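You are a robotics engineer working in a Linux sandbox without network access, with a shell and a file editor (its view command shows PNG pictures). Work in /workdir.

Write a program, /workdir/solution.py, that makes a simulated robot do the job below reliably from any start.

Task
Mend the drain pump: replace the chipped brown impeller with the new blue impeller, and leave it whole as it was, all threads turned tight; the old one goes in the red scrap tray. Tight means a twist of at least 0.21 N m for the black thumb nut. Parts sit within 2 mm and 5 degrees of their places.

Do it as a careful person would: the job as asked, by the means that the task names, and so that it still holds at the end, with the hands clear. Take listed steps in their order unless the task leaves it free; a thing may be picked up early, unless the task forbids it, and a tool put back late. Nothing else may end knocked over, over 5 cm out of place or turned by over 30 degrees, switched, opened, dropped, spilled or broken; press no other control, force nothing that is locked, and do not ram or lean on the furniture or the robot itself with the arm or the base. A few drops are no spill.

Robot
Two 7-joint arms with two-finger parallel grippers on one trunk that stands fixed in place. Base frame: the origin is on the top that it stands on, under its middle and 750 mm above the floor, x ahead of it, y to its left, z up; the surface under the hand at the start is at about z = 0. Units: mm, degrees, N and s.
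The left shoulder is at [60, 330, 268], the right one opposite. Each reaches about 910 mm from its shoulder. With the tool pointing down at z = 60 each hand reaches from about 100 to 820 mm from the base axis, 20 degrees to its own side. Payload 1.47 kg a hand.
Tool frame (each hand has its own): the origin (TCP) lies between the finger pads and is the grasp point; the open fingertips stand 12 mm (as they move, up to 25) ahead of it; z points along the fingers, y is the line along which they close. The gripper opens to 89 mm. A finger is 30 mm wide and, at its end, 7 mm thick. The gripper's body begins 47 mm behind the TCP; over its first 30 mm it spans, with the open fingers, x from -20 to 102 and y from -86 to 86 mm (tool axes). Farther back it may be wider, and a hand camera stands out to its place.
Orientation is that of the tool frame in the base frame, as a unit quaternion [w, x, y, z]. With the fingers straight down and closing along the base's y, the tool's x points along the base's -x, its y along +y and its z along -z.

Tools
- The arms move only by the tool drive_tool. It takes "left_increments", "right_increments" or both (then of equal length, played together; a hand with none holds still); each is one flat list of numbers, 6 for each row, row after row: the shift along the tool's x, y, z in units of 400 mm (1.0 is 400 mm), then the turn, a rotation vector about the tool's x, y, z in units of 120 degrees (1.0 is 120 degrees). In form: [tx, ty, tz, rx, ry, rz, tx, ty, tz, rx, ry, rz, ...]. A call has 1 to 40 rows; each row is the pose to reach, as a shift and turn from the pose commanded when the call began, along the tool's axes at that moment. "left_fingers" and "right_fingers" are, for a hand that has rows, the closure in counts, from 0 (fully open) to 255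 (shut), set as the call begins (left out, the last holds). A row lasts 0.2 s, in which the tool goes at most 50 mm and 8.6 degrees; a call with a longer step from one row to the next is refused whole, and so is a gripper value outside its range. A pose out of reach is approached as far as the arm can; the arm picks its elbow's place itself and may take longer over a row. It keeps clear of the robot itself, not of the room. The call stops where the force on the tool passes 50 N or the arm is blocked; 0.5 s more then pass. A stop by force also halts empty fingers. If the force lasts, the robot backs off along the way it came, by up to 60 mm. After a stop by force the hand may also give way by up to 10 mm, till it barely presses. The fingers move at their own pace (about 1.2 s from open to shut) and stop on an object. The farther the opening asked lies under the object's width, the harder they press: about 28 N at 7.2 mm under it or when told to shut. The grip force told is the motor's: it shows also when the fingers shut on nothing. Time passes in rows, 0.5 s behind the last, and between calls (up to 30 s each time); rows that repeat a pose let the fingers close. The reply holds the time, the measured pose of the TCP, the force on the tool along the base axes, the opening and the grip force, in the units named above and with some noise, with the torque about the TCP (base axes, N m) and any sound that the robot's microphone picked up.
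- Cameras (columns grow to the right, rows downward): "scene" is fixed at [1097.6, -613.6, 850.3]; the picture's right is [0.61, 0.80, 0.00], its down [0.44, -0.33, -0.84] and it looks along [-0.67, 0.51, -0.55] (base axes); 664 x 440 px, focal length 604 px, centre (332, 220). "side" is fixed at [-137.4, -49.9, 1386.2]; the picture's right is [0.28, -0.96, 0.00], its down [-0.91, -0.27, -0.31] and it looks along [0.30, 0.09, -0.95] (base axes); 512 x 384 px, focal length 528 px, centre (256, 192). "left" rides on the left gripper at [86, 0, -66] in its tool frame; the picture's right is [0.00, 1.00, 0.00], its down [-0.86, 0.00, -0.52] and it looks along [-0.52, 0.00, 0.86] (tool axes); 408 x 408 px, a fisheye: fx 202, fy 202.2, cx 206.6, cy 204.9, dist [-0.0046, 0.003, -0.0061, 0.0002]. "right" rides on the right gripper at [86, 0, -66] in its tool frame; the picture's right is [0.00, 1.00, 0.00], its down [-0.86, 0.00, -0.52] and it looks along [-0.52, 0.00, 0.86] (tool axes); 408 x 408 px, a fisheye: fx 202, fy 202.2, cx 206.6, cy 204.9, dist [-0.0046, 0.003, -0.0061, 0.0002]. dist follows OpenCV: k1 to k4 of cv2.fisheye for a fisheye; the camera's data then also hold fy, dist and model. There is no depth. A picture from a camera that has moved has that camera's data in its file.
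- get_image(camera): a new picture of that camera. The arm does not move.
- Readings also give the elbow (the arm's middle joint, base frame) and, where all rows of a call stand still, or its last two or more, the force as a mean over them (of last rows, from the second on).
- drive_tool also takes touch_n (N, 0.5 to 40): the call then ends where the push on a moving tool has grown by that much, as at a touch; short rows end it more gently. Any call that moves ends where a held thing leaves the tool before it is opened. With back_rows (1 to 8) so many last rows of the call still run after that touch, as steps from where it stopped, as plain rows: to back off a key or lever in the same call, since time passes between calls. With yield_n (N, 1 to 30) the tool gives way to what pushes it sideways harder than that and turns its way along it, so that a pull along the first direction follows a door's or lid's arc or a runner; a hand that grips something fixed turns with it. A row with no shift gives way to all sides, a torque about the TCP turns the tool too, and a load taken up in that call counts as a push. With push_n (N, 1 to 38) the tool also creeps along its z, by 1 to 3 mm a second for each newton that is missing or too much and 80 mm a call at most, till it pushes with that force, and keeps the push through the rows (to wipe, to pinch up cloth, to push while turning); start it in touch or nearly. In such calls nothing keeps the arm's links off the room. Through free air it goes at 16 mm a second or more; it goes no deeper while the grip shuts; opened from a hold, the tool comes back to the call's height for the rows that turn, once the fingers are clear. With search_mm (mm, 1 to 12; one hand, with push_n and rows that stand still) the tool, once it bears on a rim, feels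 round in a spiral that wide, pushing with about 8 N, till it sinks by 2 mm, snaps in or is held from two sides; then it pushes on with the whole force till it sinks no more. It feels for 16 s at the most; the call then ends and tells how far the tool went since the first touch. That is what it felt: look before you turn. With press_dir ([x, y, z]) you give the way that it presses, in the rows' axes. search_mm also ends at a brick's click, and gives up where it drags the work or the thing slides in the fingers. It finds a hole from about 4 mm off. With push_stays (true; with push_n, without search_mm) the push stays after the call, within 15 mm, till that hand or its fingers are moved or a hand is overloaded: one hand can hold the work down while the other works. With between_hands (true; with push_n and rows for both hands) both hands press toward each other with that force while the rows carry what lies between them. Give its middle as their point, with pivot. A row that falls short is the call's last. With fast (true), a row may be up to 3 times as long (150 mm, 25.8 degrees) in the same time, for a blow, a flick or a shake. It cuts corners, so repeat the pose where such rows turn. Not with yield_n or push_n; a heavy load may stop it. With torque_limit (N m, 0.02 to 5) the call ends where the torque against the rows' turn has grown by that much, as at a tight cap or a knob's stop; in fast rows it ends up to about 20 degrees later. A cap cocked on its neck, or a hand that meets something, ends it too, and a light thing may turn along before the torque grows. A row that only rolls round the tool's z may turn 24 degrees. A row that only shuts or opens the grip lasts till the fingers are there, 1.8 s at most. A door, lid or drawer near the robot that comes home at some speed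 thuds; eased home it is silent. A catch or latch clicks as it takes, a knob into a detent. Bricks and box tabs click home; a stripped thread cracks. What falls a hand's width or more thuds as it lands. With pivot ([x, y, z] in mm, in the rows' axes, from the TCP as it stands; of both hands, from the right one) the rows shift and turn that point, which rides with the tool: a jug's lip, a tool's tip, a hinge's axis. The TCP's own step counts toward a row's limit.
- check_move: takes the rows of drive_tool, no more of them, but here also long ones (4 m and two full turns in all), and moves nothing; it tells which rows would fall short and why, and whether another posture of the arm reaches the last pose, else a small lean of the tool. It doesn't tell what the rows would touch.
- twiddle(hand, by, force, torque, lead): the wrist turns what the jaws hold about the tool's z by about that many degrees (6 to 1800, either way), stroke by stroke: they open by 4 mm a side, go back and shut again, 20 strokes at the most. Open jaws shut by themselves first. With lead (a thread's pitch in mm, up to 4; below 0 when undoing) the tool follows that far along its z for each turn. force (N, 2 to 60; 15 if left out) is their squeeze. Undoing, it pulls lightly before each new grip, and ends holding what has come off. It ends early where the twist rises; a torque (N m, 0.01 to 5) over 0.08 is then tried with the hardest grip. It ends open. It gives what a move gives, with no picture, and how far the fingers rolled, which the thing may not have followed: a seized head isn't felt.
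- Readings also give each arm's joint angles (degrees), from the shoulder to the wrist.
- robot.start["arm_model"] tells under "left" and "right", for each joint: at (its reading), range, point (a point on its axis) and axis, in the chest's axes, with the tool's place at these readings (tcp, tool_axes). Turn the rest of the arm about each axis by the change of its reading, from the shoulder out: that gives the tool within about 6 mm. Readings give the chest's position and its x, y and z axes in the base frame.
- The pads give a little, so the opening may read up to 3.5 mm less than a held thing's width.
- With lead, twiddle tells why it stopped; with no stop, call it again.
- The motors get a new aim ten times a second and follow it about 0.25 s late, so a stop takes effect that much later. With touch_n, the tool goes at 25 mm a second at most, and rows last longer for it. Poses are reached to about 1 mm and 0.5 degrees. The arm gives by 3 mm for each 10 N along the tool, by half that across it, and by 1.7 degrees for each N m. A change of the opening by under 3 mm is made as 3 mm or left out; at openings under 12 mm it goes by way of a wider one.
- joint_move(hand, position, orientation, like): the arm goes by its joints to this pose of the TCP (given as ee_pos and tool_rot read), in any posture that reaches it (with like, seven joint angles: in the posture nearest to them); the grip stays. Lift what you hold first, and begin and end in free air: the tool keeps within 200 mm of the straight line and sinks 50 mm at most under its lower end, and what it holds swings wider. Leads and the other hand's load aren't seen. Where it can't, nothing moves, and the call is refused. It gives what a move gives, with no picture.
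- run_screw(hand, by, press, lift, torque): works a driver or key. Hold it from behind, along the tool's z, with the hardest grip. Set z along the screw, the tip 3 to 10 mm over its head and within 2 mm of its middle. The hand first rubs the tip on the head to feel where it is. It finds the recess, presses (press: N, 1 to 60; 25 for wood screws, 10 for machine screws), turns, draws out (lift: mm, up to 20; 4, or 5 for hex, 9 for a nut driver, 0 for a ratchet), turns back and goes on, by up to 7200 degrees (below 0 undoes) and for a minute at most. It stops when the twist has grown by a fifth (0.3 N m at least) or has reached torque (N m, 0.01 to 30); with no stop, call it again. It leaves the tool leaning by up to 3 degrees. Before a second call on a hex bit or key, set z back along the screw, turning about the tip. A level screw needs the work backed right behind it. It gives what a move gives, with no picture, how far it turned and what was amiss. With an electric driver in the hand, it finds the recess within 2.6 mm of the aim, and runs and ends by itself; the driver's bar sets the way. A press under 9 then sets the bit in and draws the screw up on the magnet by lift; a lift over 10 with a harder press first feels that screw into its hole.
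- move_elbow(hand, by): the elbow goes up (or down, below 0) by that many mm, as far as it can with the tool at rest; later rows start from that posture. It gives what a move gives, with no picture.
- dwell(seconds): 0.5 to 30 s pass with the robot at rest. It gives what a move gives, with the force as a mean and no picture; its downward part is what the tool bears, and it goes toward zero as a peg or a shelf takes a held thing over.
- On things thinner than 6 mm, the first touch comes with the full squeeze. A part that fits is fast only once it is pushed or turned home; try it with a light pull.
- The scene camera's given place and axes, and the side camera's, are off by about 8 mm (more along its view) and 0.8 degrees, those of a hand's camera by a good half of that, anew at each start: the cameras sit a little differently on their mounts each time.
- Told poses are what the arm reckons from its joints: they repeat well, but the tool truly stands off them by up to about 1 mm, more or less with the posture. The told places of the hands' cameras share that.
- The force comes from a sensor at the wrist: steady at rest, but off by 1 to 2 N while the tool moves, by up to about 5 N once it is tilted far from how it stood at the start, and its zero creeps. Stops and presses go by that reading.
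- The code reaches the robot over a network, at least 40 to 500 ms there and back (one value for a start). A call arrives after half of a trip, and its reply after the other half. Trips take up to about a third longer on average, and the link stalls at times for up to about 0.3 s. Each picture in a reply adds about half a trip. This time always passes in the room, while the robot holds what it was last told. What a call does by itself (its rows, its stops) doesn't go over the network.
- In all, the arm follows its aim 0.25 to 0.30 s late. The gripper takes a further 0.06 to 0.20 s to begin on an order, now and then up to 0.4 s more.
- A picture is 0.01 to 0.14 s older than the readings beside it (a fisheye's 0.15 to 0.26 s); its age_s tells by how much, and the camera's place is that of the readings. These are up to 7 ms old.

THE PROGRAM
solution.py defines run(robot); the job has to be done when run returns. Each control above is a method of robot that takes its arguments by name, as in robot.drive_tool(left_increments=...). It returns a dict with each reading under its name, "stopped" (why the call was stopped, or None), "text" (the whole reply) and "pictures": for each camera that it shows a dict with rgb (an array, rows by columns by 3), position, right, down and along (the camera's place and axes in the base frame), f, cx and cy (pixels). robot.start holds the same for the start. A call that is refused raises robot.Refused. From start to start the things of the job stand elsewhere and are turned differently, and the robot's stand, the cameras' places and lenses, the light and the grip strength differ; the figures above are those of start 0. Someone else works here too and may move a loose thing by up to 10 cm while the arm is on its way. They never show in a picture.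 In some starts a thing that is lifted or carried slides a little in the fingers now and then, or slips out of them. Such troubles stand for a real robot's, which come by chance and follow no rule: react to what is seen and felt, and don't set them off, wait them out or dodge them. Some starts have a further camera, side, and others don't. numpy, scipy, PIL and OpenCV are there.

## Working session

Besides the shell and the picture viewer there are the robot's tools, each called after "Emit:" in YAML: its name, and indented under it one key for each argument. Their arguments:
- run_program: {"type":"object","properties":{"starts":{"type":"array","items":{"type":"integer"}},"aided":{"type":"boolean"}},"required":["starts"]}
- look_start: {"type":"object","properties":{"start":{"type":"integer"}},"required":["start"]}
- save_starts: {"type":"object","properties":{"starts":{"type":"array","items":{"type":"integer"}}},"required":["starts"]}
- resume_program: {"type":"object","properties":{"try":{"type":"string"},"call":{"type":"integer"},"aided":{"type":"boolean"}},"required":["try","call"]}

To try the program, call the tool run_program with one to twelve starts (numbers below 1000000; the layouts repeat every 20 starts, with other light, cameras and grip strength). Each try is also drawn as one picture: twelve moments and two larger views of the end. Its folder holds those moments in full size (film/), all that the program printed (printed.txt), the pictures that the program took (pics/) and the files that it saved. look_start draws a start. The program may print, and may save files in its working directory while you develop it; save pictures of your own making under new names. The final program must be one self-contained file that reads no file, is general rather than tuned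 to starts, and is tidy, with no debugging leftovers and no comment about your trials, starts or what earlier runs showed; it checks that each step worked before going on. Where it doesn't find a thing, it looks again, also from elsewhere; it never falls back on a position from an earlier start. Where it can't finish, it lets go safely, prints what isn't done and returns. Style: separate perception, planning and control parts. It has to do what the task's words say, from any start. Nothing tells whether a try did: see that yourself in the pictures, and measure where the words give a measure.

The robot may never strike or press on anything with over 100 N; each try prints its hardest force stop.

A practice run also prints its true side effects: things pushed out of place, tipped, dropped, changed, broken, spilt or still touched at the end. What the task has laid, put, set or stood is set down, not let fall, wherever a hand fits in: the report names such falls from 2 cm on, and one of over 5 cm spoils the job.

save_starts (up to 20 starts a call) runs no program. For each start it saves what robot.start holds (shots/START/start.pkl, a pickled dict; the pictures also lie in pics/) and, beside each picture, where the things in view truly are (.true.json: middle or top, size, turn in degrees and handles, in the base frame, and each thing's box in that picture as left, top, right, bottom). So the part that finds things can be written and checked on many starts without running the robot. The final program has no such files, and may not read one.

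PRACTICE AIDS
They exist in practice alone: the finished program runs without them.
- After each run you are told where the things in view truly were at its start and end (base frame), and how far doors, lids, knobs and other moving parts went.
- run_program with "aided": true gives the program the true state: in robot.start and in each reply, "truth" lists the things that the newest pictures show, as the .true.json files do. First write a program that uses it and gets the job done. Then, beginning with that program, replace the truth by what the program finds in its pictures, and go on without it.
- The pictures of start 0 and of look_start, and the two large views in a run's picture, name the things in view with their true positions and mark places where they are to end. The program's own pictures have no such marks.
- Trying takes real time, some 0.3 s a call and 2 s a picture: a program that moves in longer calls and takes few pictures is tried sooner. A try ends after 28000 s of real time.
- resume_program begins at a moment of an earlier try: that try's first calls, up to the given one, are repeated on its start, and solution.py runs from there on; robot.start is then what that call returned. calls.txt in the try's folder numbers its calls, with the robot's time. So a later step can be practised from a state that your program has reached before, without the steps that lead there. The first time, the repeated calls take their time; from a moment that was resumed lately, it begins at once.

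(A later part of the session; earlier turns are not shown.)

```bash
cd /workdir; cat src/e_plan.py
```

```text
# =============================================================================
# Planning: paths, viewpoints, grips and places
# =============================================================================

LEFT_SHOULDER, RIGHT_SHOULDER = np.array([60.0, 330.0]), np.array([60.0, -330.0])
SHOULDER_Z, ARM_LENGTH, WRIST_OFFSET = 268.0, 645.0, 76.0
WRIST_IN_TOOL = np.array([0.0, 0.0, -247.0])
CAMERA_IN_TOOL = np.array([86.0, 0.0, -66.0])
ROW_TURN = 8.3
ROLL_LIMIT, EASY_ROLL = 166.0, 70.0
CRAMPED_REACH, EASY_REACH = 215.0, 640.0
TIGHT, ROOMY = 3.0, 12.0
SPARE_OPENING = 16.0
HOLDER_OPENING, HOLDER_BEARING = 13.0, -40.0
HOVER = 38.0
PITCHES, LEVEL_JAWS, LAST_FALL = range(-40, 70, 5), 0.35, 5.0
STANCES = [pointing_down(0, 0, 0, 0) @ turn(y=pitch) @ turn(x=bank)
           for pitch in PITCHES for bank in (0, -10, 10, -20, 20)]
UPS = np.array([stance[2, :3] for stance in STANCES])


def bearing(point):
    return azimuth(point[:2] - LEFT_SHOULDER)


def reach_of(points):
    return np.linalg.norm(points[..., :2] - LEFT_SHOULDER, axis=-1)


def overstretch(tools):
    """By how much the left arm is too short for the farthest of some tool poses."""
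    wrists = np.array([apply(tool, WRIST_IN_TOOL) for tool in tools])
    return np.hypot(reach_of(wrists) - WRIST_OFFSET, wrists[:, 2] - SHOULDER_Z).max() - ARM_LENGTH


def wrist_roll(tool):
    """About where the left arm's last joint stands at a tool pose."""
    return wrap(yaw_of(tool) - bearing(tool[:3, 3]) - 180)


def yaw_for(roll, point):
    return roll + bearing(point) + 180


def between(start, goal, count, spin=0.0):
    """Poses from start to goal: `spin` about the vertical, the rest of the turn the short way."""
    rest = rotation_vector(inverse(turn(z=spin) @ start) @ goal)
    poses = []
    for share in np.linspace(0, 1, count + 1):
        poses.append(turn(z=share * spin) @ start @ turn(*share * rest))
        poses[-1][:3, 3] = start[:3, 3] + share * (goal[:3, 3] - start[:3, 3])
    return poses


def rows_needed(start, goal, step):
    distance, angle = difference(start, goal)
    return max(distance / step, angle / ROW_TURN, 0.01)


def straight(start, goal, step):
    """Rows along the straight way, at most a step apart."""
    return between(start, goal, int(np.ceil(rows_needed(start, goal, step))))[1:]


class Terrain:
    """Heights to keep above, spread sideways by a tight and by a roomy margin."""

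    def __init__(self, heights):
        self.spread = {}
        for margin in (TIGHT, ROOMY):
            reach = round(margin / CELL)
            disc = np.hypot(*np.mgrid[-reach:reach + 1, -reach:reach + 1]) <= reach + 0.3
            self.spread[margin] = cv2.dilate(heights, disc.astype(np.uint8))

    def gap(self, tool, skin, margin=ROOMY):
        points = apply(tool, skin)
        return (points[:, 2] - self.spread[margin][cells(points)]).min()

    def above(self, tool, skin, gap):
        return shift(z=max(0, gap - self.gap(tool, skin))) @ tool

    def cost(self, tool, opening):
        """How awkward a pose is for the left hand; infinite if it can't be taken."""
        skin, roll = hand_skin(round(opening)), wrist_roll(tool)
        if abs(roll) > ROLL_LIMIT or tilt_of(tool) < 110 or self.gap(tool, skin, TIGHT) < 0.5:
            return np.inf
        return abs(roll - EASY_ROLL) + 10 * np.clip(-self.gap(tool, skin), 0, 15)


def cheapest(options):
    """Of pairs of a cost and an option, the possible options in order of their cost."""
    return [option for cost, option in sorted(options, key=lambda pair: pair[0]) if cost < np.inf]


def route(start, roll, goal, terrain, skin, step, floor):
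    """Rows that go straight up, over the terrain and above a floor, then straight down.

    `roll` is where the last joint stands at the start.
    """
    roll += wrap(wrist_roll(start) - roll)
    spin = wrist_roll(goal) - roll + wrap(bearing(goal[:3, 3]) - bearing(start[:3, 3]))
    angle = abs(spin) + difference(turn(z=spin) @ start, goal)[1]
    count = 1 + int(max(apart(start, goal) / 5, angle / 2.6))
    poses = between(start, goal, count, spin)
    lowest = np.array([max(floor, pose[2, 3] - terrain.gap(pose, skin)) for pose in poses])
    lowest[[0, -1]] = np.maximum(lowest[[0, -1]], (start[2, 3], goal[2, 3]))
    index = np.arange(count + 1)
    heights = (lowest - 0.45 * step * np.abs(index[:, None] - index)).max(axis=1)
    poses = [shift(z=height - pose[2, 3]) @ pose for pose, height in zip(poses, heights)]
    rows = straight(start, poses[0], step) + [poses[0]]
    for pose, following in zip(poses, poses[1:]):
        if rows_needed(rows[-1], following, step) > 1:
            rows.append(pose)
    return rows + [poses[-1]] + straight(poses[-1], goal, step)


def route_in_reach(start, roll, goal, stops, terrain, skin, step, floor):
    """The straight route, or where the arm can't get high enough for that, one by way of a stop."""
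    rows = route(start, roll, goal, terrain, skin, step, floor)
    for stop in stops:
        if overstretch(rows) <= 0:
            break
        via = standing(*stop[:2], floor, bearing(stop) - bearing(goal[:3, 3])) @ shift(*-goal[:3, 3]) @ goal
        via = terrain.above(via, skin, 0)
        detour = (route(start, roll, via, terrain, skin, step, floor)
                  + route(via, wrist_roll(via), goal, terrain, skin, step, floor))
        rows = min(rows, detour, key=overstretch)
    return rows


def viewpoints(scene, part, spot, height, skin):
    """Pairs of tool poses from which the camera sees a spot well, best first."""
    terrain = Terrain(scene.heights())
    backs = CAMERA_IN_TOOL[0] - (height - CAMERA_IN_TOOL[2]) * np.tan(np.radians([7, 29]))
    options = []
    for yaw in range(0, 360, 30):
        cost, tools = 0, []
        for back in backs:
            aim = pointing_down(*(spot + height * Z), yaw) @ shift(x=-back)
            tools.append(terrain.above(aim, skin, 15))
            eye = apply(tools[-1], CAMERA_IN_TOOL)
            hidden = any(shape.hides(apply(inverse(pose), eye), apply(inverse(pose), [spot]), 20)[0]
                         for shape, pose in scene.things(without=part))
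            cost += terrain.cost(tools[-1], 0) + 3 * (tools[-1] - aim)[2, 3] + 300 * hidden
        options.append((cost, tools))
    return cheapest(options)


def calibration_poses(scene, skin):
    """Tool poses that show the pump from several sides and in several parts of the picture."""
    terrain, centre = Terrain(scene.heights()), scene.pump[:3, 3]
    return [terrain.above(pointing_down(*(centre + 168 * Z), yaw_for(roll, centre)) @ shift(-x, -y),
                          skin, 15)
            for roll, x, y in ((-20, 20, 45), (45, 95, -45), (100, 0, 55), (145, 50, -50),
                               (70, 60, 0), (20, 10, -55), (120, 90, 40))]


def grip_of(kind, spin, shallower=0.0):
    """A part's pose in the frame of a tool that takes it along its axis."""
    return inverse(pointing_down(0, 0, kind.grip_z + kind.grip_depth + shallower, spin))


def usual_grips(kind):
    return [grip_of(kind, spin) for spin in np.arange(0, 360, kind.grip_step)]


def alike_grips(kind, grip):
    """The same hold on a part, told for each of the turns that make no difference to it."""
    return [grip @ turn(z=spin) for spin in np.arange(0, 360, kind.period or 15)]


def seat_costs(scene, terrain, part, grips):
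    opening = part.kind.width + SPARE_OPENING
    return [(terrain.cost(scene.pump @ part.seat @ inverse(grip), opening), grip) for grip in grips]


def grips_on_pump(scene, part, grips):
    """Those grips with which the hand fits in at a part's seat, easiest first."""
    return cheapest(seat_costs(scene, Terrain(scene.heights(without=part)), part, grips))


def grips_on_table(scene, part):
    """Grips on a loose part that also serve to put it on the pump, easiest first."""
    kind, terrain = part.kind, Terrain(scene.heights(without=part))
    options = []
    for grip in usual_grips(kind):
        later = min(cost for cost, _ in seat_costs(scene, terrain, part, alike_grips(kind, grip)))
        for shallower in (0, 3, 6):
            way = shift(z=shallower) @ grip
            now = pick_cost(terrain, part, part.pose @ inverse(way), kind.width)
            options.append((now + later + 30 * shallower, way))
    return cheapest(options)


def pick_cost(terrain, part, tool, width):
    """How awkward it is to reach in along the fingers, shut them and draw a loose part out."""
    cost = terrain.cost(tool, width + SPARE_OPENING)
    if cost == np.inf or terrain.gap(tool, hand_skin(round(width)), TIGHT) < 0.5:
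        return np.inf
    drawn_out = shift(*-HOVER * tool[:3, 2]) @ part.pose
    gaps = [terrain.gap(tool @ shift(z=-back), hand_skin(round(width + SPARE_OPENING)), TIGHT)
            for back in (HOVER / 2, HOVER)]
    return cost if min(*gaps, 6 + terrain.gap(drawn_out, part.kind.shape.skin(6), TIGHT)) > 0 else np.inf


def pads_meet(points, width):
    """Whether both pads close on a part, given by points in the tool frame, and nothing else does."""
    across, ahead = np.abs(points[:, 0]), points[:, 2] - fingertip_reach(width)
    swept = points[(across < 17) & (ahead < 1.5), 1]
    padded = points[(across < 14) & (ahead < -2) & (ahead > -35), 1]
    return (points[:, 2].min() > -42 and len(padded) > 0 and np.abs(swept).max() < width / 2 + 1
            and min(padded.max(), -padded.min()) > width / 2 - 0.5)


def pinches(part):
    """Ways to pinch a loose part with about level jaws: how unsure each is, its grip, its width."""
    kind = part.kind
    for (knob, width), swing in product(kind.knobs, range(0, 360, 10)):
        jaws = knob @ turn(z=swing)
        x_up, y_up, z_up = (part.pose @ jaws)[2, :3]
        if abs(y_up) > LEVEL_JAWS:
            continue
        down = np.degrees(np.arctan2(-x_up, -z_up))
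        lever = np.linalg.norm(knob[:3, 3] - kind.middle * Z)
        for pitch, x, depth in product(PITCHES[::2], (0, -10, 10), (16, 9, 4)):
            grip = inverse(jaws @ turn(y=down + pitch) @ shift(x, 0, depth - fingertip_reach(width)))
            if pads_meet(apply(grip, kind.shape.skin()), width):
                yield abs(x) + 2 * (16 - depth) + 0.3 * abs(pitch) + 60 * abs(y_up) + lever / 2, grip, width


def any_grips(scene, part, righting):
    """Grips and their widths for a part that lies anyhow, best first.

    With `righting` those come first in which it can be set down the most upright.
    """
    terrain, options, offered = Terrain(scene.heights(without=part)), [], []
    for unsureness, grip, width in pinches(part):
        cost = unsureness + 0.2 * pick_cost(terrain, part, part.pose @ inverse(grip), width)
        if righting and cost < np.inf:
            cost += 2 * max(10, tilt_of(best_stance(part.kind, grip, width) @ grip))
        options.append((cost, (grip, width)))
    for grip, width in cheapest(options):
        if all(difference(grip, other)[1] > 18 for other in offered):
            offered.append(grip)
            yield grip, width


@cache
def hand_bottoms(opening):
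    return (hand_skin(opening) @ UPS.T).min(axis=0)


def best_stance(kind, grip, width):
    """The attitude of the tool that sets a held part down the most upright."""
    falls = (apply(grip, kind.shape.skin(6)) @ UPS.T).min(axis=0) - hand_bottoms(round(width))
    tilts = np.degrees(np.arccos(np.clip(UPS @ grip[:3, 2], -1, 1)))
    return STANCES[np.argmin(tilts + 2 * np.maximum(falls + 2, 0) + 180 * (falls > LAST_FALL))]


def resting(kind, grip, width, stance, yaw):
    """The tool pose at which a held part lies on level ground at the origin, or just over it."""
    tool = turn(z=yaw) @ stance
    x, y, _ = apply(tool @ grip, kind.middle * Z)
    bottom = min(apply(tool @ grip, kind.shape.skin())[:, 2].min(),
                 apply(tool, hand_skin(round(width)))[:, 2].min() - 1)
    return shift(-x, -y, -bottom) @ tool


def parking_places(scene, kind, grip, width):
    """Tool poses that put a held part on clear, level ground near the pump, best first."""
    heights, ground = scene.heights(), scene.ground(GRID).reshape(GRID_SHAPE)
    taken = (heights > ground + 1) | (POST_DISTANCE < 130) | scene.no_parking
    near = within(scene.pump, 100, 75, GRID) | within(scene.tray, 65, 55, GRID)
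    for part in scene.parts:
        if part.pose is not None:
            near |= np.linalg.norm((GRID - scene.middle_of(part))[:, :2], axis=1) < 45
    if scene.leaflet is not None:
        near |= within(scene.leaflet @ shift(x=100), 150, 300, GRID)
    taken |= near.reshape(GRID_SHAPE)
    holder = apply(holds(scene)[0][0], hand_skin(HOLDER_OPENING))
    taken[cells(holder[holder[:, 2] < 100])] = True
    room = CELL * ndimage.distance_transform_edt(~taken)

    centre, terrain, stance = scene.pump[:3, 3], Terrain(heights), best_stance(kind, grip, width)
    wanted = 28 if tilt_of(stance @ grip) < 20 else 60
    spots = centre + disc_lattice(330, 15)
    spots = spots[reach_of(spots) < EASY_REACH]
    spots[:, 2] = scene.ground(spots)
    distances = sum(share * np.linalg.norm(spots - pose[:3, 3], axis=1)
                    for share, pose in ((1, scene.pump), (0.5, scene.board)))
    easy_roll = EASY_ROLL if tilt_of(stance) > 150 else 0
    options = []
    for roll in range(-80, 150, 30):
        tool = resting(kind, grip, width, stance, yaw_for(roll, centre))
        under = spots[:, None] + apply(tool @ grip, kind.shape.skin(12))
        least = room[cells(under)].min(axis=1)
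        fits = (least > 8) & (np.ptp(ground[cells(under)], axis=1) == 0)
        costs = distances + 8 * np.maximum(wanted - least, 0) + 0.3 * abs(roll - easy_roll)
        options += [(cost, shift(*spot) @ tool) for cost, spot in zip(costs[fits], spots[fits])]
    offered, opening = [], round(width + SPARE_OPENING)
    for tool in cheapest(options):
        if (all(max(difference(tool, other)) > 40 for other in offered)
                and terrain.cost(tool, opening) < np.inf and terrain.gap(tool, hand_skin(opening)) > 0
                and terrain.gap(tool @ shift(z=-HOVER), hand_skin(opening)) > 0):
            offered.append(tool)
            yield tool


def tray_places(scene, kind, grip, width):
    """Tool poses that put a held part in the tray, not too near the shoulder, best first."""
    terrain, options = Terrain(scene.heights()), []
    tools = [resting(kind, grip, width, pointing_down(0, 0, 0, 0), yaw) for yaw in range(0, 360, 15)]
    for place in lattice((0, -30, 30), (0, -20, 20), (TRAY_FLOOR_Z,)):
        spot = apply(scene.tray, place)
        cramp = max(0, CRAMPED_REACH - reach_of(spot))
        options += [(terrain.cost(tool, width + SPARE_OPENING) + np.linalg.norm(place) + 6 * cramp, tool)
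                    for tool in shift(*spot) @ tools]
    return cheapest(options)


def holds(scene):
    """Ways to hold the pump down, best first.

    Each is the right tool's pose, leaning in from outside with a corner of each
    fingertip on the deck astride a stud, and the grip on the impeller that keeps
    the left hand's bulk on the far side. Leaning in from the left would cross the arms.
    """
    terrain, options = Terrain(scene.heights()), []
    body = hand_skin(HOLDER_OPENING)[hand_skin(HOLDER_OPENING)[:, 2] < -47]
    for x, side in zip(STUD_XS, (0, 180)):
        stud = scene.pump @ standing(x, 0, DECK_Z, side)
        grips = [grip_of(OLD_IMPELLER, side + spin) for spin in (0, -5, 5, -10, 10, -15, 15)]
        grip = next((grip for grip in grips
                     if abs(wrist_roll(scene.pump @ inverse(grip))) <= ROLL_LIMIT), grips[0])
        for swing in span(-48, 48, 12):
            tool = stud @ turn(z=swing) @ turn(y=45) @ pointing_down(0, 0, 0, 180) @ shift(-15, 0, -25)
            side_on = wrap(yaw_of(stud) + swing)
            cost = abs(side_on - HOLDER_BEARING) + 4 * max(0, side_on) + 0.3 * abs(swing)
            options.append((cost + np.clip(10 - terrain.gap(tool, body), 0, 25), (tool, grip)))
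    return cheapest(options)
```

```bash
cd /workdir; cat src/f_control.py
```

```text
# =============================================================================
# Control: the hands
# =============================================================================

FINGER_OPENINGS = (0, 7.9, 18.8, 30, 36.8, 54, 72, 88.8)
FINGER_COUNTS = (255, 230, 200, 170, 150, 100, 50, 0)
TOUCH_FORCE = 3.5
HOLD_FORCE, FIT_FORCE = 32.0, 42.0
LONGEST_SLIDE = 16.0
STAND_BY = np.array([330.0, 140.0, 340.0])
EASY_JOINTS = [35, -29, 0, 125, 0, 83]
HOLDER_HIGH_Z = 315.0
HOLDER_ASIDE = np.array([330.0, -660.0, 420.0])
HOLDER_REST = pointing_down(326, -755, 347, 122.5) @ turn(y=-15)
HOLDER_REST_JOINTS = [115, -20, -172, 70, 0, 105, 0]
HOLDER_WORK_JOINTS = ([80, -45, -70, 130, 0, 92, 62], [-85, 45, 108, 130, 0, 92, 62])


class Setback(Exception):
    """A step didn't work; it may be tried again."""


class Hand:
    """One arm and its gripper. `aim` follows the pose that the robot was last told."""

    def __init__(self, robot, readings, side):
        self.robot, self.readings, self.side = robot, readings, side
        self.aim = self.pose

    @property
    def pose(self):
        pose = shift(*self.readings[f"{self.side}_ee_pos"])
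        quaternion = np.roll(self.readings[f"{self.side}_tool_rot"], -1)
        pose[:3, :3] = Rotation.from_quat(quaternion).as_matrix()
        return pose

    @property
    def opening(self):
        return max(0.0, self.readings[f"{self.side}_opening"])

    @property
    def force(self):
        return np.array(self.readings[f"{self.side}_contact_force"])

    @property
    def roll(self):
        return self.readings[f"{self.side}_joint angles"][6]

    def call(self, control, **arguments):
        try:
            reply = getattr(self.robot, control)(**arguments)
        except self.robot.Refused as refusal:
            raise Setback(f"{control} was refused: {refusal}") from refusal
        self.readings.update(reply)
        return reply

    def increments(self, poses):
        steps = [inverse(self.aim) @ pose for pose in poses]
        rows = [np.r_[step[:3, 3] / 400, rotation_vector(step) / 120] for step in steps]
        return {f"{self.side}_increments": np.ravel(rows).tolist()}

    def can_follow(self, poses):
        return "every row is in reach" in self.call("check_move", **self.increments(poses))["text"]

    def send(self, rows, **options):
        """Play one call's rows. Gives why the robot stopped early, if it did."""
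        stopped = self.call("drive_tool", **self.increments(rows), **options)["stopped"]
        if stopped and "left the tool" in stopped:
            # Either hand may set this off. Let the fingers show whether a part is lost, then go on.
            self.aim = self.pose
            self.call("dwell", seconds=1.5)
            rows = rows[np.argmin([sum(difference(row, self.aim)) for row in rows]):]
            stopped = self.call("drive_tool", **self.increments(rows), **options)["stopped"]
        self.aim = self.pose if stopped else rows[-1]
        return stopped

    def drive(self, poses, opening=None, **options):
        """Go through poses, one to a row. Gives why the hand didn't get through, if so."""
        size = 40 if options else 20
        if opening is not None:
            counts = np.interp(opening, FINGER_OPENINGS, FINGER_COUNTS)
            options[f"{self.side}_fingers"] = round(counts)
        for first in range(0, len(poses), size):
            stopped = self.send(poses[first:first + size], **options)
            if stopped or difference(self.aim, self.pose)[0] > 20:
                self.aim = self.pose
                return stopped or "it fell short"
        return None

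    def move(self, poses, opening=None):
        """Go through free air, come to rest and make sure of having arrived."""
        goal = poses[-1]
        stopped = self.drive(poses + [goal] * 2, opening)
        if not stopped and max(difference(self.pose, goal)) > 2.5:
            self.aim = self.pose
            stopped = self.drive(straight(self.aim, goal, 15) + [goal] * 2)
        if stopped or max(difference(self.pose, goal)) > 3:
            self.aim = self.pose
            raise Setback(f"the {self.side} hand didn't get where it should ({stopped})")
        self.aim = between(self.aim, self.pose, 3)[1]

    def settle(self, goal):
        """Go the last short way to a pose, as exactly as the arm can."""
        for _ in range(3):
            self.drive(straight(self.aim, goal, 10) + [goal])
            if max(difference(self.pose, goal)) < 0.7:
                break
            self.aim = between(self.aim, self.pose, 2)[1]

    def feel(self, goal, force, step=2.0):
        """Go straight toward a pose till the hand meets a force; tells whether it did."""
        rows = [self.aim] + straight(self.aim, goal, max(step, difference(self.aim, goal)[0] / 39))
        if self.drive(rows[1:], touch_n=force) is None:
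            return False
        way = between(rows[0], goal, 400)
        self.aim = min(way, key=lambda pose: np.linalg.norm(pose[:3, 3] - self.pose[:3, 3]))
        return True

    def push(self, force, **options):
        self.drive([self.aim] * 10, push_n=force, **options)
        self.aim = self.pose

    def strain(self, way, distance):
        """Work a tight fit straight up (way 1) or down (-1); tells whether it went that far.

        Under load the arm gives sideways too, which would cock the part and jam it.
        So the load grows in steps, and each step yields to the force from the side.
        """
        unloaded, start, at_full_force = self.force, self.pose, 0
        for _ in range(24):
            load = self.force - unloaded
            missing = FIT_FORCE + way * load[2]
            at_full_force += missing < 4
            if at_full_force > 2 or way * (self.pose - start)[2, 3] > distance:
                break
            if self.send([shift(*0.3 * load[:2], way * min(0.35 * missing, 5)) @ self.aim] * 3):
                break
        went = way * (self.pose - start)[2, 3]
        self.drive(straight(self.aim, shift(*(self.pose - self.aim)[:3, 3]) @ self.aim, 8))
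        return went > distance

    def swing_to(self, pose, joints):
        """Go to a pose by the joints, into the posture nearest to the given one."""
        orientation = np.roll(Rotation.from_matrix(pose[:3, :3]).as_quat(), 1)
        self.call("joint_move", hand=self.side, position=pose[:3, 3].tolist(),
                  orientation=orientation.tolist(), like=joints)
        self.aim = self.pose

    def set_fingers(self, opening):
        self.drive([self.aim], opening)

    def back_off(self, distance, direction=Z):
        self.drive(straight(self.aim, shift(*distance * direction) @ self.aim, 12))
        if max(difference(self.aim, self.pose)) > 1.5:
            self.aim = self.pose


class Worker(Hand):
    """The left hand, which looks about, and takes and carries the parts."""

    def __init__(self, robot, readings, scene, holder):
        super().__init__(robot, readings, "left")
        self.scene, self.holder = scene, holder
        self.mount = np.zeros(6)
        self.part = self.grip = self.width = None

    def call(self, control, **arguments):
        """With every reply, make sure that a carried part is still there."""
        reply = super().call(control, **arguments)
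        if self.part and self.opening < 0.4 * self.width:
            part, self.part, self.aim = self.part, None, self.pose
            part.trace = self.held_pose[:3, 3]
            raise Setback(f"the {part.kind.name} slipped out of the fingers")
        return reply

    @property
    def held_pose(self):
        return self.pose @ self.grip

    def skin(self, opening=None):
        """Points all over the hand and what it holds, in the tool frame."""
        skins = [hand_skin(round(width)) for width in (self.opening, opening) if width is not None]
        if self.part:
            skins.append(apply(self.grip, self.part.kind.shape.skin(6)))
        return np.concatenate(skins)

    def way_to(self, goal, opening=None):
        """An empty hand keeps high; a part is carried slowly and just clear of things."""
        heights = self.scene.heights()
        if not self.holder.at_rest:
            points = apply(self.holder.pose, hand_skin(HOLDER_OPENING))
            np.maximum.at(heights, cells(points), points[:, 2])
        if self.part:
            heights, step, floor = np.maximum(heights, 25) + LONGEST_SLIDE + 5, 18, 0
        else:
            heights, step, floor = heights + 18, 42, min(self.aim[2, 3], goal[2, 3])
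        stops = [pose[:3, 3] for pose in (self.scene.pump, self.scene.board) if pose is not None]
        return route_in_reach(self.aim, self.roll, goal, stops, Terrain(heights), self.skin(opening),
                              step, floor)

    def travel(self, goal, opening=None):
        """Go to a pose; while the other hand is at the pump, feel the last way down."""
        rows = self.way_to(goal, opening)
        if overstretch(rows) > 12:
            raise Setback("the arm is too short to keep clear on its way")
        if self.holder.at_pump:
            self.move(rows[:1 + np.argmax([apart(row, goal) < 0.01 for row in rows])], opening)
            if self.feel(goal, 6, step=5):
                raise Setback("the hands are in each other's way")
        else:
            self.move(rows, opening)

    def stand_by(self, roll=None):
        """Wait to the left of the pump, low if a part is held, and bring the elbow back up."""
        roll = np.clip(self.roll, -140, 140) if roll is None else roll
        tool = pointing_down(*STAND_BY, yaw_for(roll, STAND_BY))
        if self.part:
            tool = Terrain(self.scene.heights()).above(shift(z=-tool[2, 3]) @ tool, self.skin(), 60)
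        self.travel(tool)
        self.swing_to(tool, [*EASY_JOINTS, float(roll)])

    def can_reach(self, first, *others):
        rows = self.way_to(first)
        return self.can_follow(rows[::1 + len(rows) // 30] + [first, *others])

    def first_in_reach(self, options, poses_of):
        """The first of some options whose poses the arm can reach, if any."""
        return next((option for option in islice(options, 30) if self.can_reach(*poses_of(option))), None)

    def choose(self, options, poses_of, what):
        option = self.first_in_reach(options, poses_of)
        if option is None:
            raise Setback(f"the hand can't get at {what}")
        return option

    def view(self):
        picture = self.call("get_image", camera="left")["pictures"]["left"]
        view = View(picture, self.pose, self.opening, self.mount)
        return view.behind(fingers_shape(HOLDER_OPENING), self.holder.pose)

    def look(self):
        view = self.view()
        return view.behind(self.part.kind.shape, self.held_pose) if self.part else view

    def look_from(self, tool):
        self.travel(tool)
        return self.look()

    def reach_down(self, tool):
        """Bring the open fingers round a part, along their length."""
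        above = tool @ shift(z=apply(inverse(tool), self.pose[:3, 3])[2])
        if max(difference(self.aim, above)) > 2:
            self.settle(above)
        if self.feel(tool, 6, step=5):
            raise Setback("the fingers met something on their way down")

    def grasp(self, part, width):
        pose = self.scene.pose_of(part)
        self.set_fingers(0)
        if abs(self.opening - width) > 5:
            self.set_fingers(width + SPARE_OPENING)
            raise Setback(f"the fingers didn't close on the {part.kind.name} as they should")
        self.note_hold(part, inverse(self.pose) @ pose)

    def note_hold(self, part, grip):
        self.part, self.grip, self.width = part, grip, self.opening
        part.mounted, part.pose = False, None

    def measure_grip(self, may_have_slid):
        """See how the part sits in the fingers; gives the view."""
        view, kind = self.view(), self.part.kind
        grip = find_in_hand(view, kind, self.grip, may_have_slid)
        if grip is not None:
            self.grip = grip
        return view.behind(kind.shape, self.held_pose)

    def let_go(self):
        """Open the fingers and draw them back; gives the pose in which the part was left."""
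        pose, self.part = self.held_pose, None
        self.set_fingers(self.width + SPARE_OPENING)
        self.back_off(HOVER, -self.aim[:3, 2])
        return pose

    def twiddle(self, **arguments):
        stopped = self.call("twiddle", hand="left", **arguments)["stopped"]
        self.aim = self.pose
        return stopped or ""


class Holder(Hand):
    """The right hand, which keeps out of the way except to hold the pump down."""

    def __init__(self, robot, readings):
        super().__init__(robot, readings, "right")
        self.at_rest = self.at_pump = False

    def make_room(self):
        """Go up and out to the right, unwinding the wrist on the way."""
        self.move(straight(self.aim, shift(z=HOLDER_ASIDE[2] - self.aim[2, 3]) @ self.aim, 42))
        sweep = azimuth(HOLDER_ASIDE[:2] - RIGHT_SHOULDER) - azimuth(self.aim[:2, 3] - RIGHT_SHOULDER)
        spin = self.roll + sweep
        goal = pointing_down(*HOLDER_ASIDE, yaw_of(self.aim) + spin)
        count = 1 + int(max(apart(self.aim, goal) / 42, abs(spin) / ROW_TURN))
        self.move(between(self.aim, goal, count, spin)[1:], HOLDER_OPENING)

    def rest(self):
        if not self.at_rest:
            self.swing_to(HOLDER_REST, HOLDER_REST_JOINTS)
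            self.at_rest = True

    def get_ready(self, tool):
        """Swing to a pose high over the one that holds; tells whether that can be reached."""
        high = shift(z=HOLDER_HIGH_Z - tool[2, 3]) @ tool
        self.at_rest = False
        for joints in HOLDER_WORK_JOINTS:
            try:
                self.swing_to(high, joints)
            except Setback:
                continue
            if self.can_follow([shift(z=60) @ tool, shift(z=-10) @ tool]):
                return True
        return False

    def bear_down(self, tool):
        self.at_pump = True
        self.move(straight(self.aim, shift(z=60) @ tool, 30))
        if not self.feel(shift(z=-10) @ tool, TOUCH_FORCE, step=3) or abs(
                self.pose[2, 3] - tool[2, 3]) > 6:
            raise Setback("the right hand didn't meet the pump's deck")
        unloaded = self.force[2]
        self.push(HOLD_FORCE, press_dir=(-Z @ self.aim[:3, :3]).tolist(), push_stays=True)
        if self.force[2] - unloaded < 0.5 * HOLD_FORCE:
            raise Setback("the right hand doesn't bear on the pump")

    def ease_off(self):
        if self.at_pump:
            self.back_off(15)
            self.at_pump = False

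    def stow(self):
        if not self.at_rest:
            self.ease_off()
            self.back_off(max(0, HOLDER_HIGH_Z - self.aim[2, 3]))
            self.rest()
```

```bash
cd /workdir; cat src/g_job.py
```

```text
# =============================================================================
# Control: looking for things
# =============================================================================

SURVEY_SPOTS = ((300, -110), (300, 130), (250, -200), (260, 210), (380, 0))
SURVEY_Z, WIDE_HEIGHT, PUMP_HOVER_Z = 310.0, 210.0, 152.0


class Lookout:
    """Moves the camera about and keeps the scene up to date."""

    def __init__(self, hand, scene):
        self.hand, self.scene = hand, scene
        self.has_bearings, self.misses = False, 0

    def survey(self):
        """Find the pump, the board and the tray from above; gives the views."""
        scene, views = self.scene, []
        yaws = yaw_of(scene.pump) + span(-30, 30, 6) if self.has_bearings else range(0, 360, 6)
        for x, y in SURVEY_SPOTS:
            views.append(self.hand.look_from(pointing_down(x, y, SURVEY_Z, 0)))
            if len(views) > 1 and self.map_table(views, find_pump(views, scene.pump_shape(), yaws)):
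                break
        if scene.pump is None or scene.board is None or scene.tray is None:
            raise Setback("the pump, the board or the tray is not to be seen")
        return views

    def map_table(self, views, pump):
        """Note what the views show; tells whether they show all."""
        found = {"pump": pump,
                 "board": find_rectangle(views, BOARD, "wood", SURE_MATCH),
                 "tray": find_rectangle(views, TRAY, "red", GOOD_MATCH)}
        for name, pose in {**found, "leaflet": find_leaflet(views)}.items():
            if pose is not None:
                setattr(self.scene, name, pose)
        self.scene.note_open_table(views)
        return all(pose is not None for pose in found.values())

    def get_bearings(self):
        """Survey the table, then find on the pump how the camera sits on the hand."""
        hand, scene, shape = self.hand, self.scene, self.scene.pump_shape()
        hand.mount[:], scene.pump = 0, None
        wide = self.survey()
        reachable = (tool for tool in calibration_poses(scene, hand.skin()) if hand.can_reach(tool))
        close = [hand.look_from(tool) for tool in islice(reachable, 4)]
        usable = [view for view in wide if follow_pump(view, shape, scene.pump) is not None]
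        if len(close) < 3:
            raise Setback("the hand can't look at the pump from enough sides")
        pump = calibrate(usable + close, shape, scene.pump)
        if min(agreement([view], shape, pump) for view in close) < SURE_MATCH:
            raise Setback("the views of the pump don't agree")
        scene.open_table[:] = False
        self.map_table(wide + close, pump)
        self.has_bearings = True

    def look_at(self, spot, height, part=None):
        """Two views of a spot, from another side after each miss; none if it is out of reach."""
        options = viewpoints(self.scene, part, spot, height, self.hand.skin())
        first = 2 * self.misses % max(1, len(options))
        tools = self.hand.first_in_reach(options[first:] + options[:first], list)
        return [self.hand.look_from(tool) for tool in tools or ()]

    def update_pump(self, view, without):
        pose = follow_pump(view, self.scene.pump_shape(without), self.scene.pump)
        if pose is None:
            raise Setback("the pump didn't show where it stood")
        self.scene.pump = pose

    def update_tray(self):
        for height in (90, WIDE_HEIGHT):
            views = self.look_at(apply(self.scene.tray, 15 * Z), height)
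            pose = find_rectangle(views, TRAY, "red", GOOD_MATCH)
            if pose is not None:
                self.scene.tray = pose
                return
        self.misses += 1
        raise Setback("the tray didn't show where it stood")

    def likely_spots(self, part):
        """Where to look for a loose part: where it was, then wherever its colour shows."""
        scene, kind = self.scene, part.kind
        if part.pose is not None:
            part.trace = scene.middle_of(part)
            yield part.trace
        seat = (scene.pump @ part.seat)[:3, 3]
        trace = scene.board[:3, 3] if part.trace is None else part.trace
        if np.linalg.norm(trace[:2] - seat[:2]) < 30:
            yield np.r_[seat[:2], kind.peg_z + kind.middle]
        for centre in spread([trace, *(pose[:3, 3] for pose in (scene.pump, scene.board, scene.tray))],
                             120, 4):
            views = self.look_at(np.r_[centre[:2], 20], WIDE_HEIGHT, part)
            scene.note_open_table(views)
            views = [scene.around(view, part) for view in views]
            yield from sight_part(views, scene, part, centre, 280)[:3]

    def locate(self, part):
        """Find a loose part, which may have fallen onto its pegs; gives the close views."""
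        scene = self.scene
        for spot in self.likely_spots(part):
            views = self.look_at(spot, 57 + part.kind.bulk, part)
            part.pose = None
            if views and np.linalg.norm(spot[:2] - (scene.pump @ part.seat)[:2, 3]) < 20:
                lifts = [find_on_pegs(view, scene, part) for view in views]
                if None not in lifts and np.ptp(lifts) < 2 and max(lifts) < part.kind.on_z - part.seat[2, 3]:
                    part.mounted, part.lift = True, np.mean(lifts)
                    return views
            views = [scene.around(view, part) for view in views]
            part.pose = find_part(views, scene, part, spot, 50)
            if part.pose is not None:
                self.misses = 0
                return views
        self.misses += 1
        raise Setback(f"the {part.kind.name} is not to be seen")

    def inspect(self, part, grips=None):
        """From above a mounted part, see the pump and how high the part sits on it.

        Gives the tool pose that takes the part.
        """
        hand, scene, kind = self.hand, self.scene, part.kind

        def poses_of(grip):
            tool = scene.pose_of(part) @ inverse(grip)
            return shift(z=max(HOVER, PUMP_HOVER_Z - tool[2, 3])) @ tool, tool

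        grips = grips or grips_on_pump(scene, part, usual_grips(kind))
        for first in range(0, len(grips), max(1, len(grips) // 3)):
            grip = hand.choose(grips[first:], poses_of, f"the {kind.name}")
            hand.travel(poses_of(grip)[0], kind.width + SPARE_OPENING)
            view = hand.look()
            self.update_pump(view.behind(kind.shape, scene.pose_of(part)), without=part)
            lift = find_on_pegs(view, scene, part)
            if lift is not None:
                part.lift = lift
                return poses_of(grip)[1]
        part.trace, part.mounted = scene.middle_of(part), False
        raise Setback(f"the {kind.name} is not on its place")


# =============================================================================
# Control: the job
# =============================================================================

ATTEMPTS = 8
SEATED = 1.3
THREAD_PITCH, TIGHTENING_TORQUE = 1.0, 0.32


class Job:
    def __init__(self, robot):
        readings = dict(robot.start)
        self.scene = Scene()
        self.holder = Holder(robot, readings)
        self.hand = Worker(robot, readings, self.scene, self.holder)
        self.lookout = Lookout(self.hand, self.scene)
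        self.failed_picks, self.holds_tried = [], 0

    def steps(self):
        scene = self.scene
        first, second = scene.nuts
        return [("make room for the left arm", self.make_room),
                ("find the pump, the board and the tray", self.lookout.get_bearings),
                ("find the blue impeller", self.lookout.locate, scene.new),
                ("take off the first thumb nut", self.set_aside, first),
                ("take off the second thumb nut", self.set_aside, second),
                ("take off the cover", self.set_aside, scene.cover),
                ("put the brown impeller in the scrap tray", self.scrap, scene.old),
                ("fit the blue impeller", self.install, scene.new),
                ("put the cover back", self.install, scene.cover),
                ("screw on the first thumb nut", self.install, first),
                ("screw on the second thumb nut", self.install, second),
                ("check that the first thumb nut is still tight", self.install, first)]

    def run(self):
        steps = self.steps()
        while steps and self.persevere(*steps[0]):
            steps.pop(0)
        self.persevere("take the hands clear", self.withdraw)
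        print("Not done: " + "; ".join(step[0] for step in steps) if steps else "The pump is mended.")

    def persevere(self, name, action, *arguments):
        for attempt in range(ATTEMPTS):
            try:
                if attempt:
                    self.recover()
                action(*arguments)
                return True
            except Setback as setback:
                print(f"Trying to {name}: {setback}.")
        return False

    def recover(self):
        """After a setback: get the hands clear of the work and empty, and look round anew."""
        hand = self.hand
        if hand.feel(hand.aim @ shift(z=-50), 12, step=5) and hand.part:
            self.leave(mounted=False)
        if self.lookout.has_bearings:
            self.clear_hands()
            if hand.part:
                self.park()
                hand.stand_by()
            self.lookout.survey()

    def make_room(self):
        self.holder.make_room()
        self.hand.travel(pointing_down(*STAND_BY, 0))
        self.holder.rest()

    def clear_hands(self):
        self.holder.ease_off()
        self.hand.stand_by()
        self.holder.stow()

    def withdraw(self):
        if self.hand.part:
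            self.recover()
        self.clear_hands()

    # Taking parts off, up and aside

    def set_aside(self, part):
        if not part.mounted:
            self.lookout.locate(part)
        if part.mounted or within(self.scene.pump, 95, 70, self.scene.middle_of(part)):
            self.take(part)
            self.park()
            self.lookout.locate(part)

    def scrap(self, part):
        if not part.mounted:
            self.lookout.locate(part)
        if not self.lies_in_tray(part):
            self.take(part)
            self.lookout.update_tray()
            self.set_down(tray_places(self.scene, part.kind, self.hand.grip, self.hand.width))
            self.lookout.locate(part)
        if not self.lies_in_tray(part):
            raise Setback(f"the {part.kind.name} doesn't lie in the tray")
        self.clear_hands()

    def lies_in_tray(self, part):
        middle = self.scene.middle_of(part)
        return within(self.scene.tray, 52, 42, middle) and middle[2] < 30

    def take(self, part):
        if not part.mounted:
            self.pick_up(part)
        elif part.kind is THUMB_NUT:
            self.unscrew(part)
        elif part.kind is PUMP_COVER:
            self.lift_off(part)
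        else:
            self.pull_off(part)

    def unscrew(self, nut):
        hand = self.hand
        for _ in range(10):
            hand.reach_down(self.lookout.inspect(nut))
            hand.twiddle(by=-1800, force=30, lead=-THREAD_PITCH, torque=0.8)
            if abs(hand.opening - nut.kind.width) < 4:
                hand.note_hold(nut, grip_of(nut.kind, 0))
                self.draw_off(20, mounted=True)
                return
            hand.back_off(25)
        raise Setback("the thumb nut doesn't come off")

    def lift_off(self, part):
        self.hand.reach_down(self.lookout.inspect(part))
        self.hand.grasp(part, part.kind.width)
        self.draw_off(part.kind.peg_z + 8 - self.hand.held_pose[2, 3], mounted=True)

    def pull_off(self, impeller):
        hand, holder, scene = self.hand, self.holder, self.scene
        self.lookout.inspect(impeller)
        hand.stand_by()
        options = holds(scene)[self.holds_tried % 5:][:5]
        self.holds_tried += 2
        tool, grip = next((hold for hold in options if holder.get_ready(hold[0])), (None, None))
        if tool is None:
            raise Setback("the right hand can't get at the pump")
        hand.stand_by(wrist_roll(scene.pump @ inverse(grip)))
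        holder.bear_down(tool)
        hand.reach_down(self.lookout.inspect(impeller, [grip]))
        hand.grasp(impeller, impeller.kind.width)
        if not hand.strain(1, SHAFT_Z - DECK_Z + 2):
            self.leave(mounted=True)
            raise Setback("the impeller doesn't come off its shaft")
        self.draw_off(20, mounted=True)
        self.clear_hands()

    def draw_off(self, distance, mounted):
        """Draw the held part out along the fingers, making sure that it comes freely."""
        hand, kind = self.hand, self.hand.part.kind
        if hand.feel(hand.aim @ shift(z=-distance), 10, step=4):
            self.leave(mounted)
            raise Setback(f"the {kind.name} doesn't come away freely")

    def leave(self, mounted):
        """Let go of a part that is stuck, where it is."""
        part = self.hand.part
        part.pose, part.mounted = self.hand.let_go(), mounted

    def pick_up(self, part, views=()):
        """Take a loose part. Tells whether it is then held fit to go on the pump."""
        hand, scene, kind = self.hand, self.scene, part.kind

        def poses_of(option):
            tool = part.pose @ inverse(option[0])
            return tool @ shift(z=-HOVER), tool

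        def untried(option):
            return all(max(difference(poses_of(option)[1], tool)) > 15 for tool in self.failed_picks)

        fit_grips = [(grip, kind.width) for grip in grips_on_table(scene, part)[:12]]
        options = chain(fit_grips, any_grips(scene, part, righting=part is not scene.old))
        option = hand.choose(filter(untried, options), poses_of, f"the {kind.name}")
        hand.travel(poses_of(option)[0], option[1] + SPARE_OPENING)
        pose = follow_part([*views, scene.around(hand.look(), part)], scene, part)
        self.failed_picks.append(poses_of(option)[1])
        if pose is None:
            raise Setback(f"the {kind.name} no longer lies where it was seen")
        part.pose = pose
        hand.reach_down(poses_of(option)[1])
        hand.grasp(part, option[1])
        hand.measure_grip(may_have_slid=False)
        self.draw_off(15 if tilt_of(hand.aim) > 165 else HOVER, mounted=False)
        self.failed_picks.pop()
        return any(option is fit for fit in fit_grips)

    def park(self):
        hand = self.hand
        self.set_down(parking_places(self.scene, hand.part.kind, hand.grip, hand.width))

    def set_down(self, places):
        hand, part = self.hand, self.hand.part
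        over = shift(z=LONGEST_SLIDE + 12)
        tool = hand.choose(places, lambda tool: (over @ tool, tool), "a place to put it down")
        hand.travel(over @ tool)
        if not hand.feel(shift(z=-12) @ tool, TOUCH_FORCE) or (hand.pose - tool)[2, 3] > LONGEST_SLIDE:
            self.scene.no_parking[cells(apply(tool, hand.skin()[hand.skin()[:, 2] > 0]))] = True
            raise Setback(f"the {part.kind.name} didn't come to rest at the height of the ground")
        hand.let_go()
        part.pose = tool @ hand.grip

    # Putting parts on

    def fetch(self, part):
        """Get a loose part into the hand, first setting it upright and clear if need be."""
        for _ in range(5):
            views = self.lookout.locate(part)
            if part.mounted or self.pick_up(part, views):
                return
            self.park()
        raise Setback(f"the {part.kind.name} won't be set upright")

    def install(self, part):
        if not part.mounted:
            self.fetch(part)
        if not part.mounted:
            self.offer(part)
        if part.kind is THUMB_NUT:
            self.screw_down(part)
        elif part.kind is NEW_IMPELLER:
            self.press_home(part)
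        self.lookout.inspect(part)
        if part.lift > SEATED:
            self.take(part)
            raise Setback(f"the {part.kind.name} stood {part.lift:.1f} mm above its seat")

    def offer(self, part):
        """Bring the held part over its pegs, put it onto them and let go."""
        hand, scene, kind = self.hand, self.scene, part.kind

        def tool_at(z, grip):
            return scene.pump @ shift(z=z - part.seat[2, 3]) @ part.seat @ inverse(grip)

        clear_z = STUD_Z + LONGEST_SLIDE + 5
        hand.grip = hand.choose(grips_on_pump(scene, part, alike_grips(kind, hand.grip)),
                                lambda grip: (tool_at(clear_z, grip), tool_at(kind.on_z, grip)),
                                f"the place of the {kind.name}")
        hand.travel(tool_at(clear_z, hand.grip))
        self.lookout.update_pump(hand.measure_grip(may_have_slid=True), without=part)
        if hand.feel(tool_at(kind.peg_z + 6, hand.grip), TOUCH_FORCE, step=5):
            raise Setback(f"the {kind.name} met something above its place")
        self.lookout.update_pump(hand.measure_grip(may_have_slid=True), without=part)
        hand.settle(tool_at(kind.peg_z + 4, hand.grip))

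        hand.feel(shift(z=part.seat[2, 3] - 4 - hand.held_pose[2, 3]) @ hand.aim, kind.push, step=1)
        if hand.held_pose[2, 3] > kind.on_z:
            hand.push(kind.push + 2, search_mm=3)
        if hand.held_pose[2, 3] > kind.on_z:
            raise Setback(f"the {kind.name} didn't go onto its place")
        part.lift = max(0, hand.let_go()[2, 3] - part.seat[2, 3])
        part.mounted = True

    def press_home(self, impeller):
        """Press the impeller down on its shaft with the shut fingertips."""
        hand = self.hand
        tool = self.lookout.inspect(impeller)
        hand.set_fingers(0)
        tool = shift(z=DECK_Z + IMPELLER_HEIGHT + fingertip_reach(0) - tool[2, 3]) @ tool
        hand.settle(shift(z=impeller.lift + 8) @ tool)
        if not hand.feel(shift(z=-8) @ tool, TOUCH_FORCE):
            raise Setback("the fingertips didn't meet the impeller")
        hand.strain(-1, SHAFT_Z - DECK_Z + 5)
        hand.back_off(30)

    def screw_down(self, nut):
        for _ in range(10):
            self.hand.reach_down(self.lookout.inspect(nut))
            stopped = self.hand.twiddle(by=1800, force=20, lead=THREAD_PITCH, torque=TIGHTENING_TORQUE)
            self.hand.back_off(25)
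            if "torque asked for" in stopped:
                return
        self.take(nut)
        raise Setback("the thumb nut doesn't come tight")


def run(robot):
    Job(robot).run()
```

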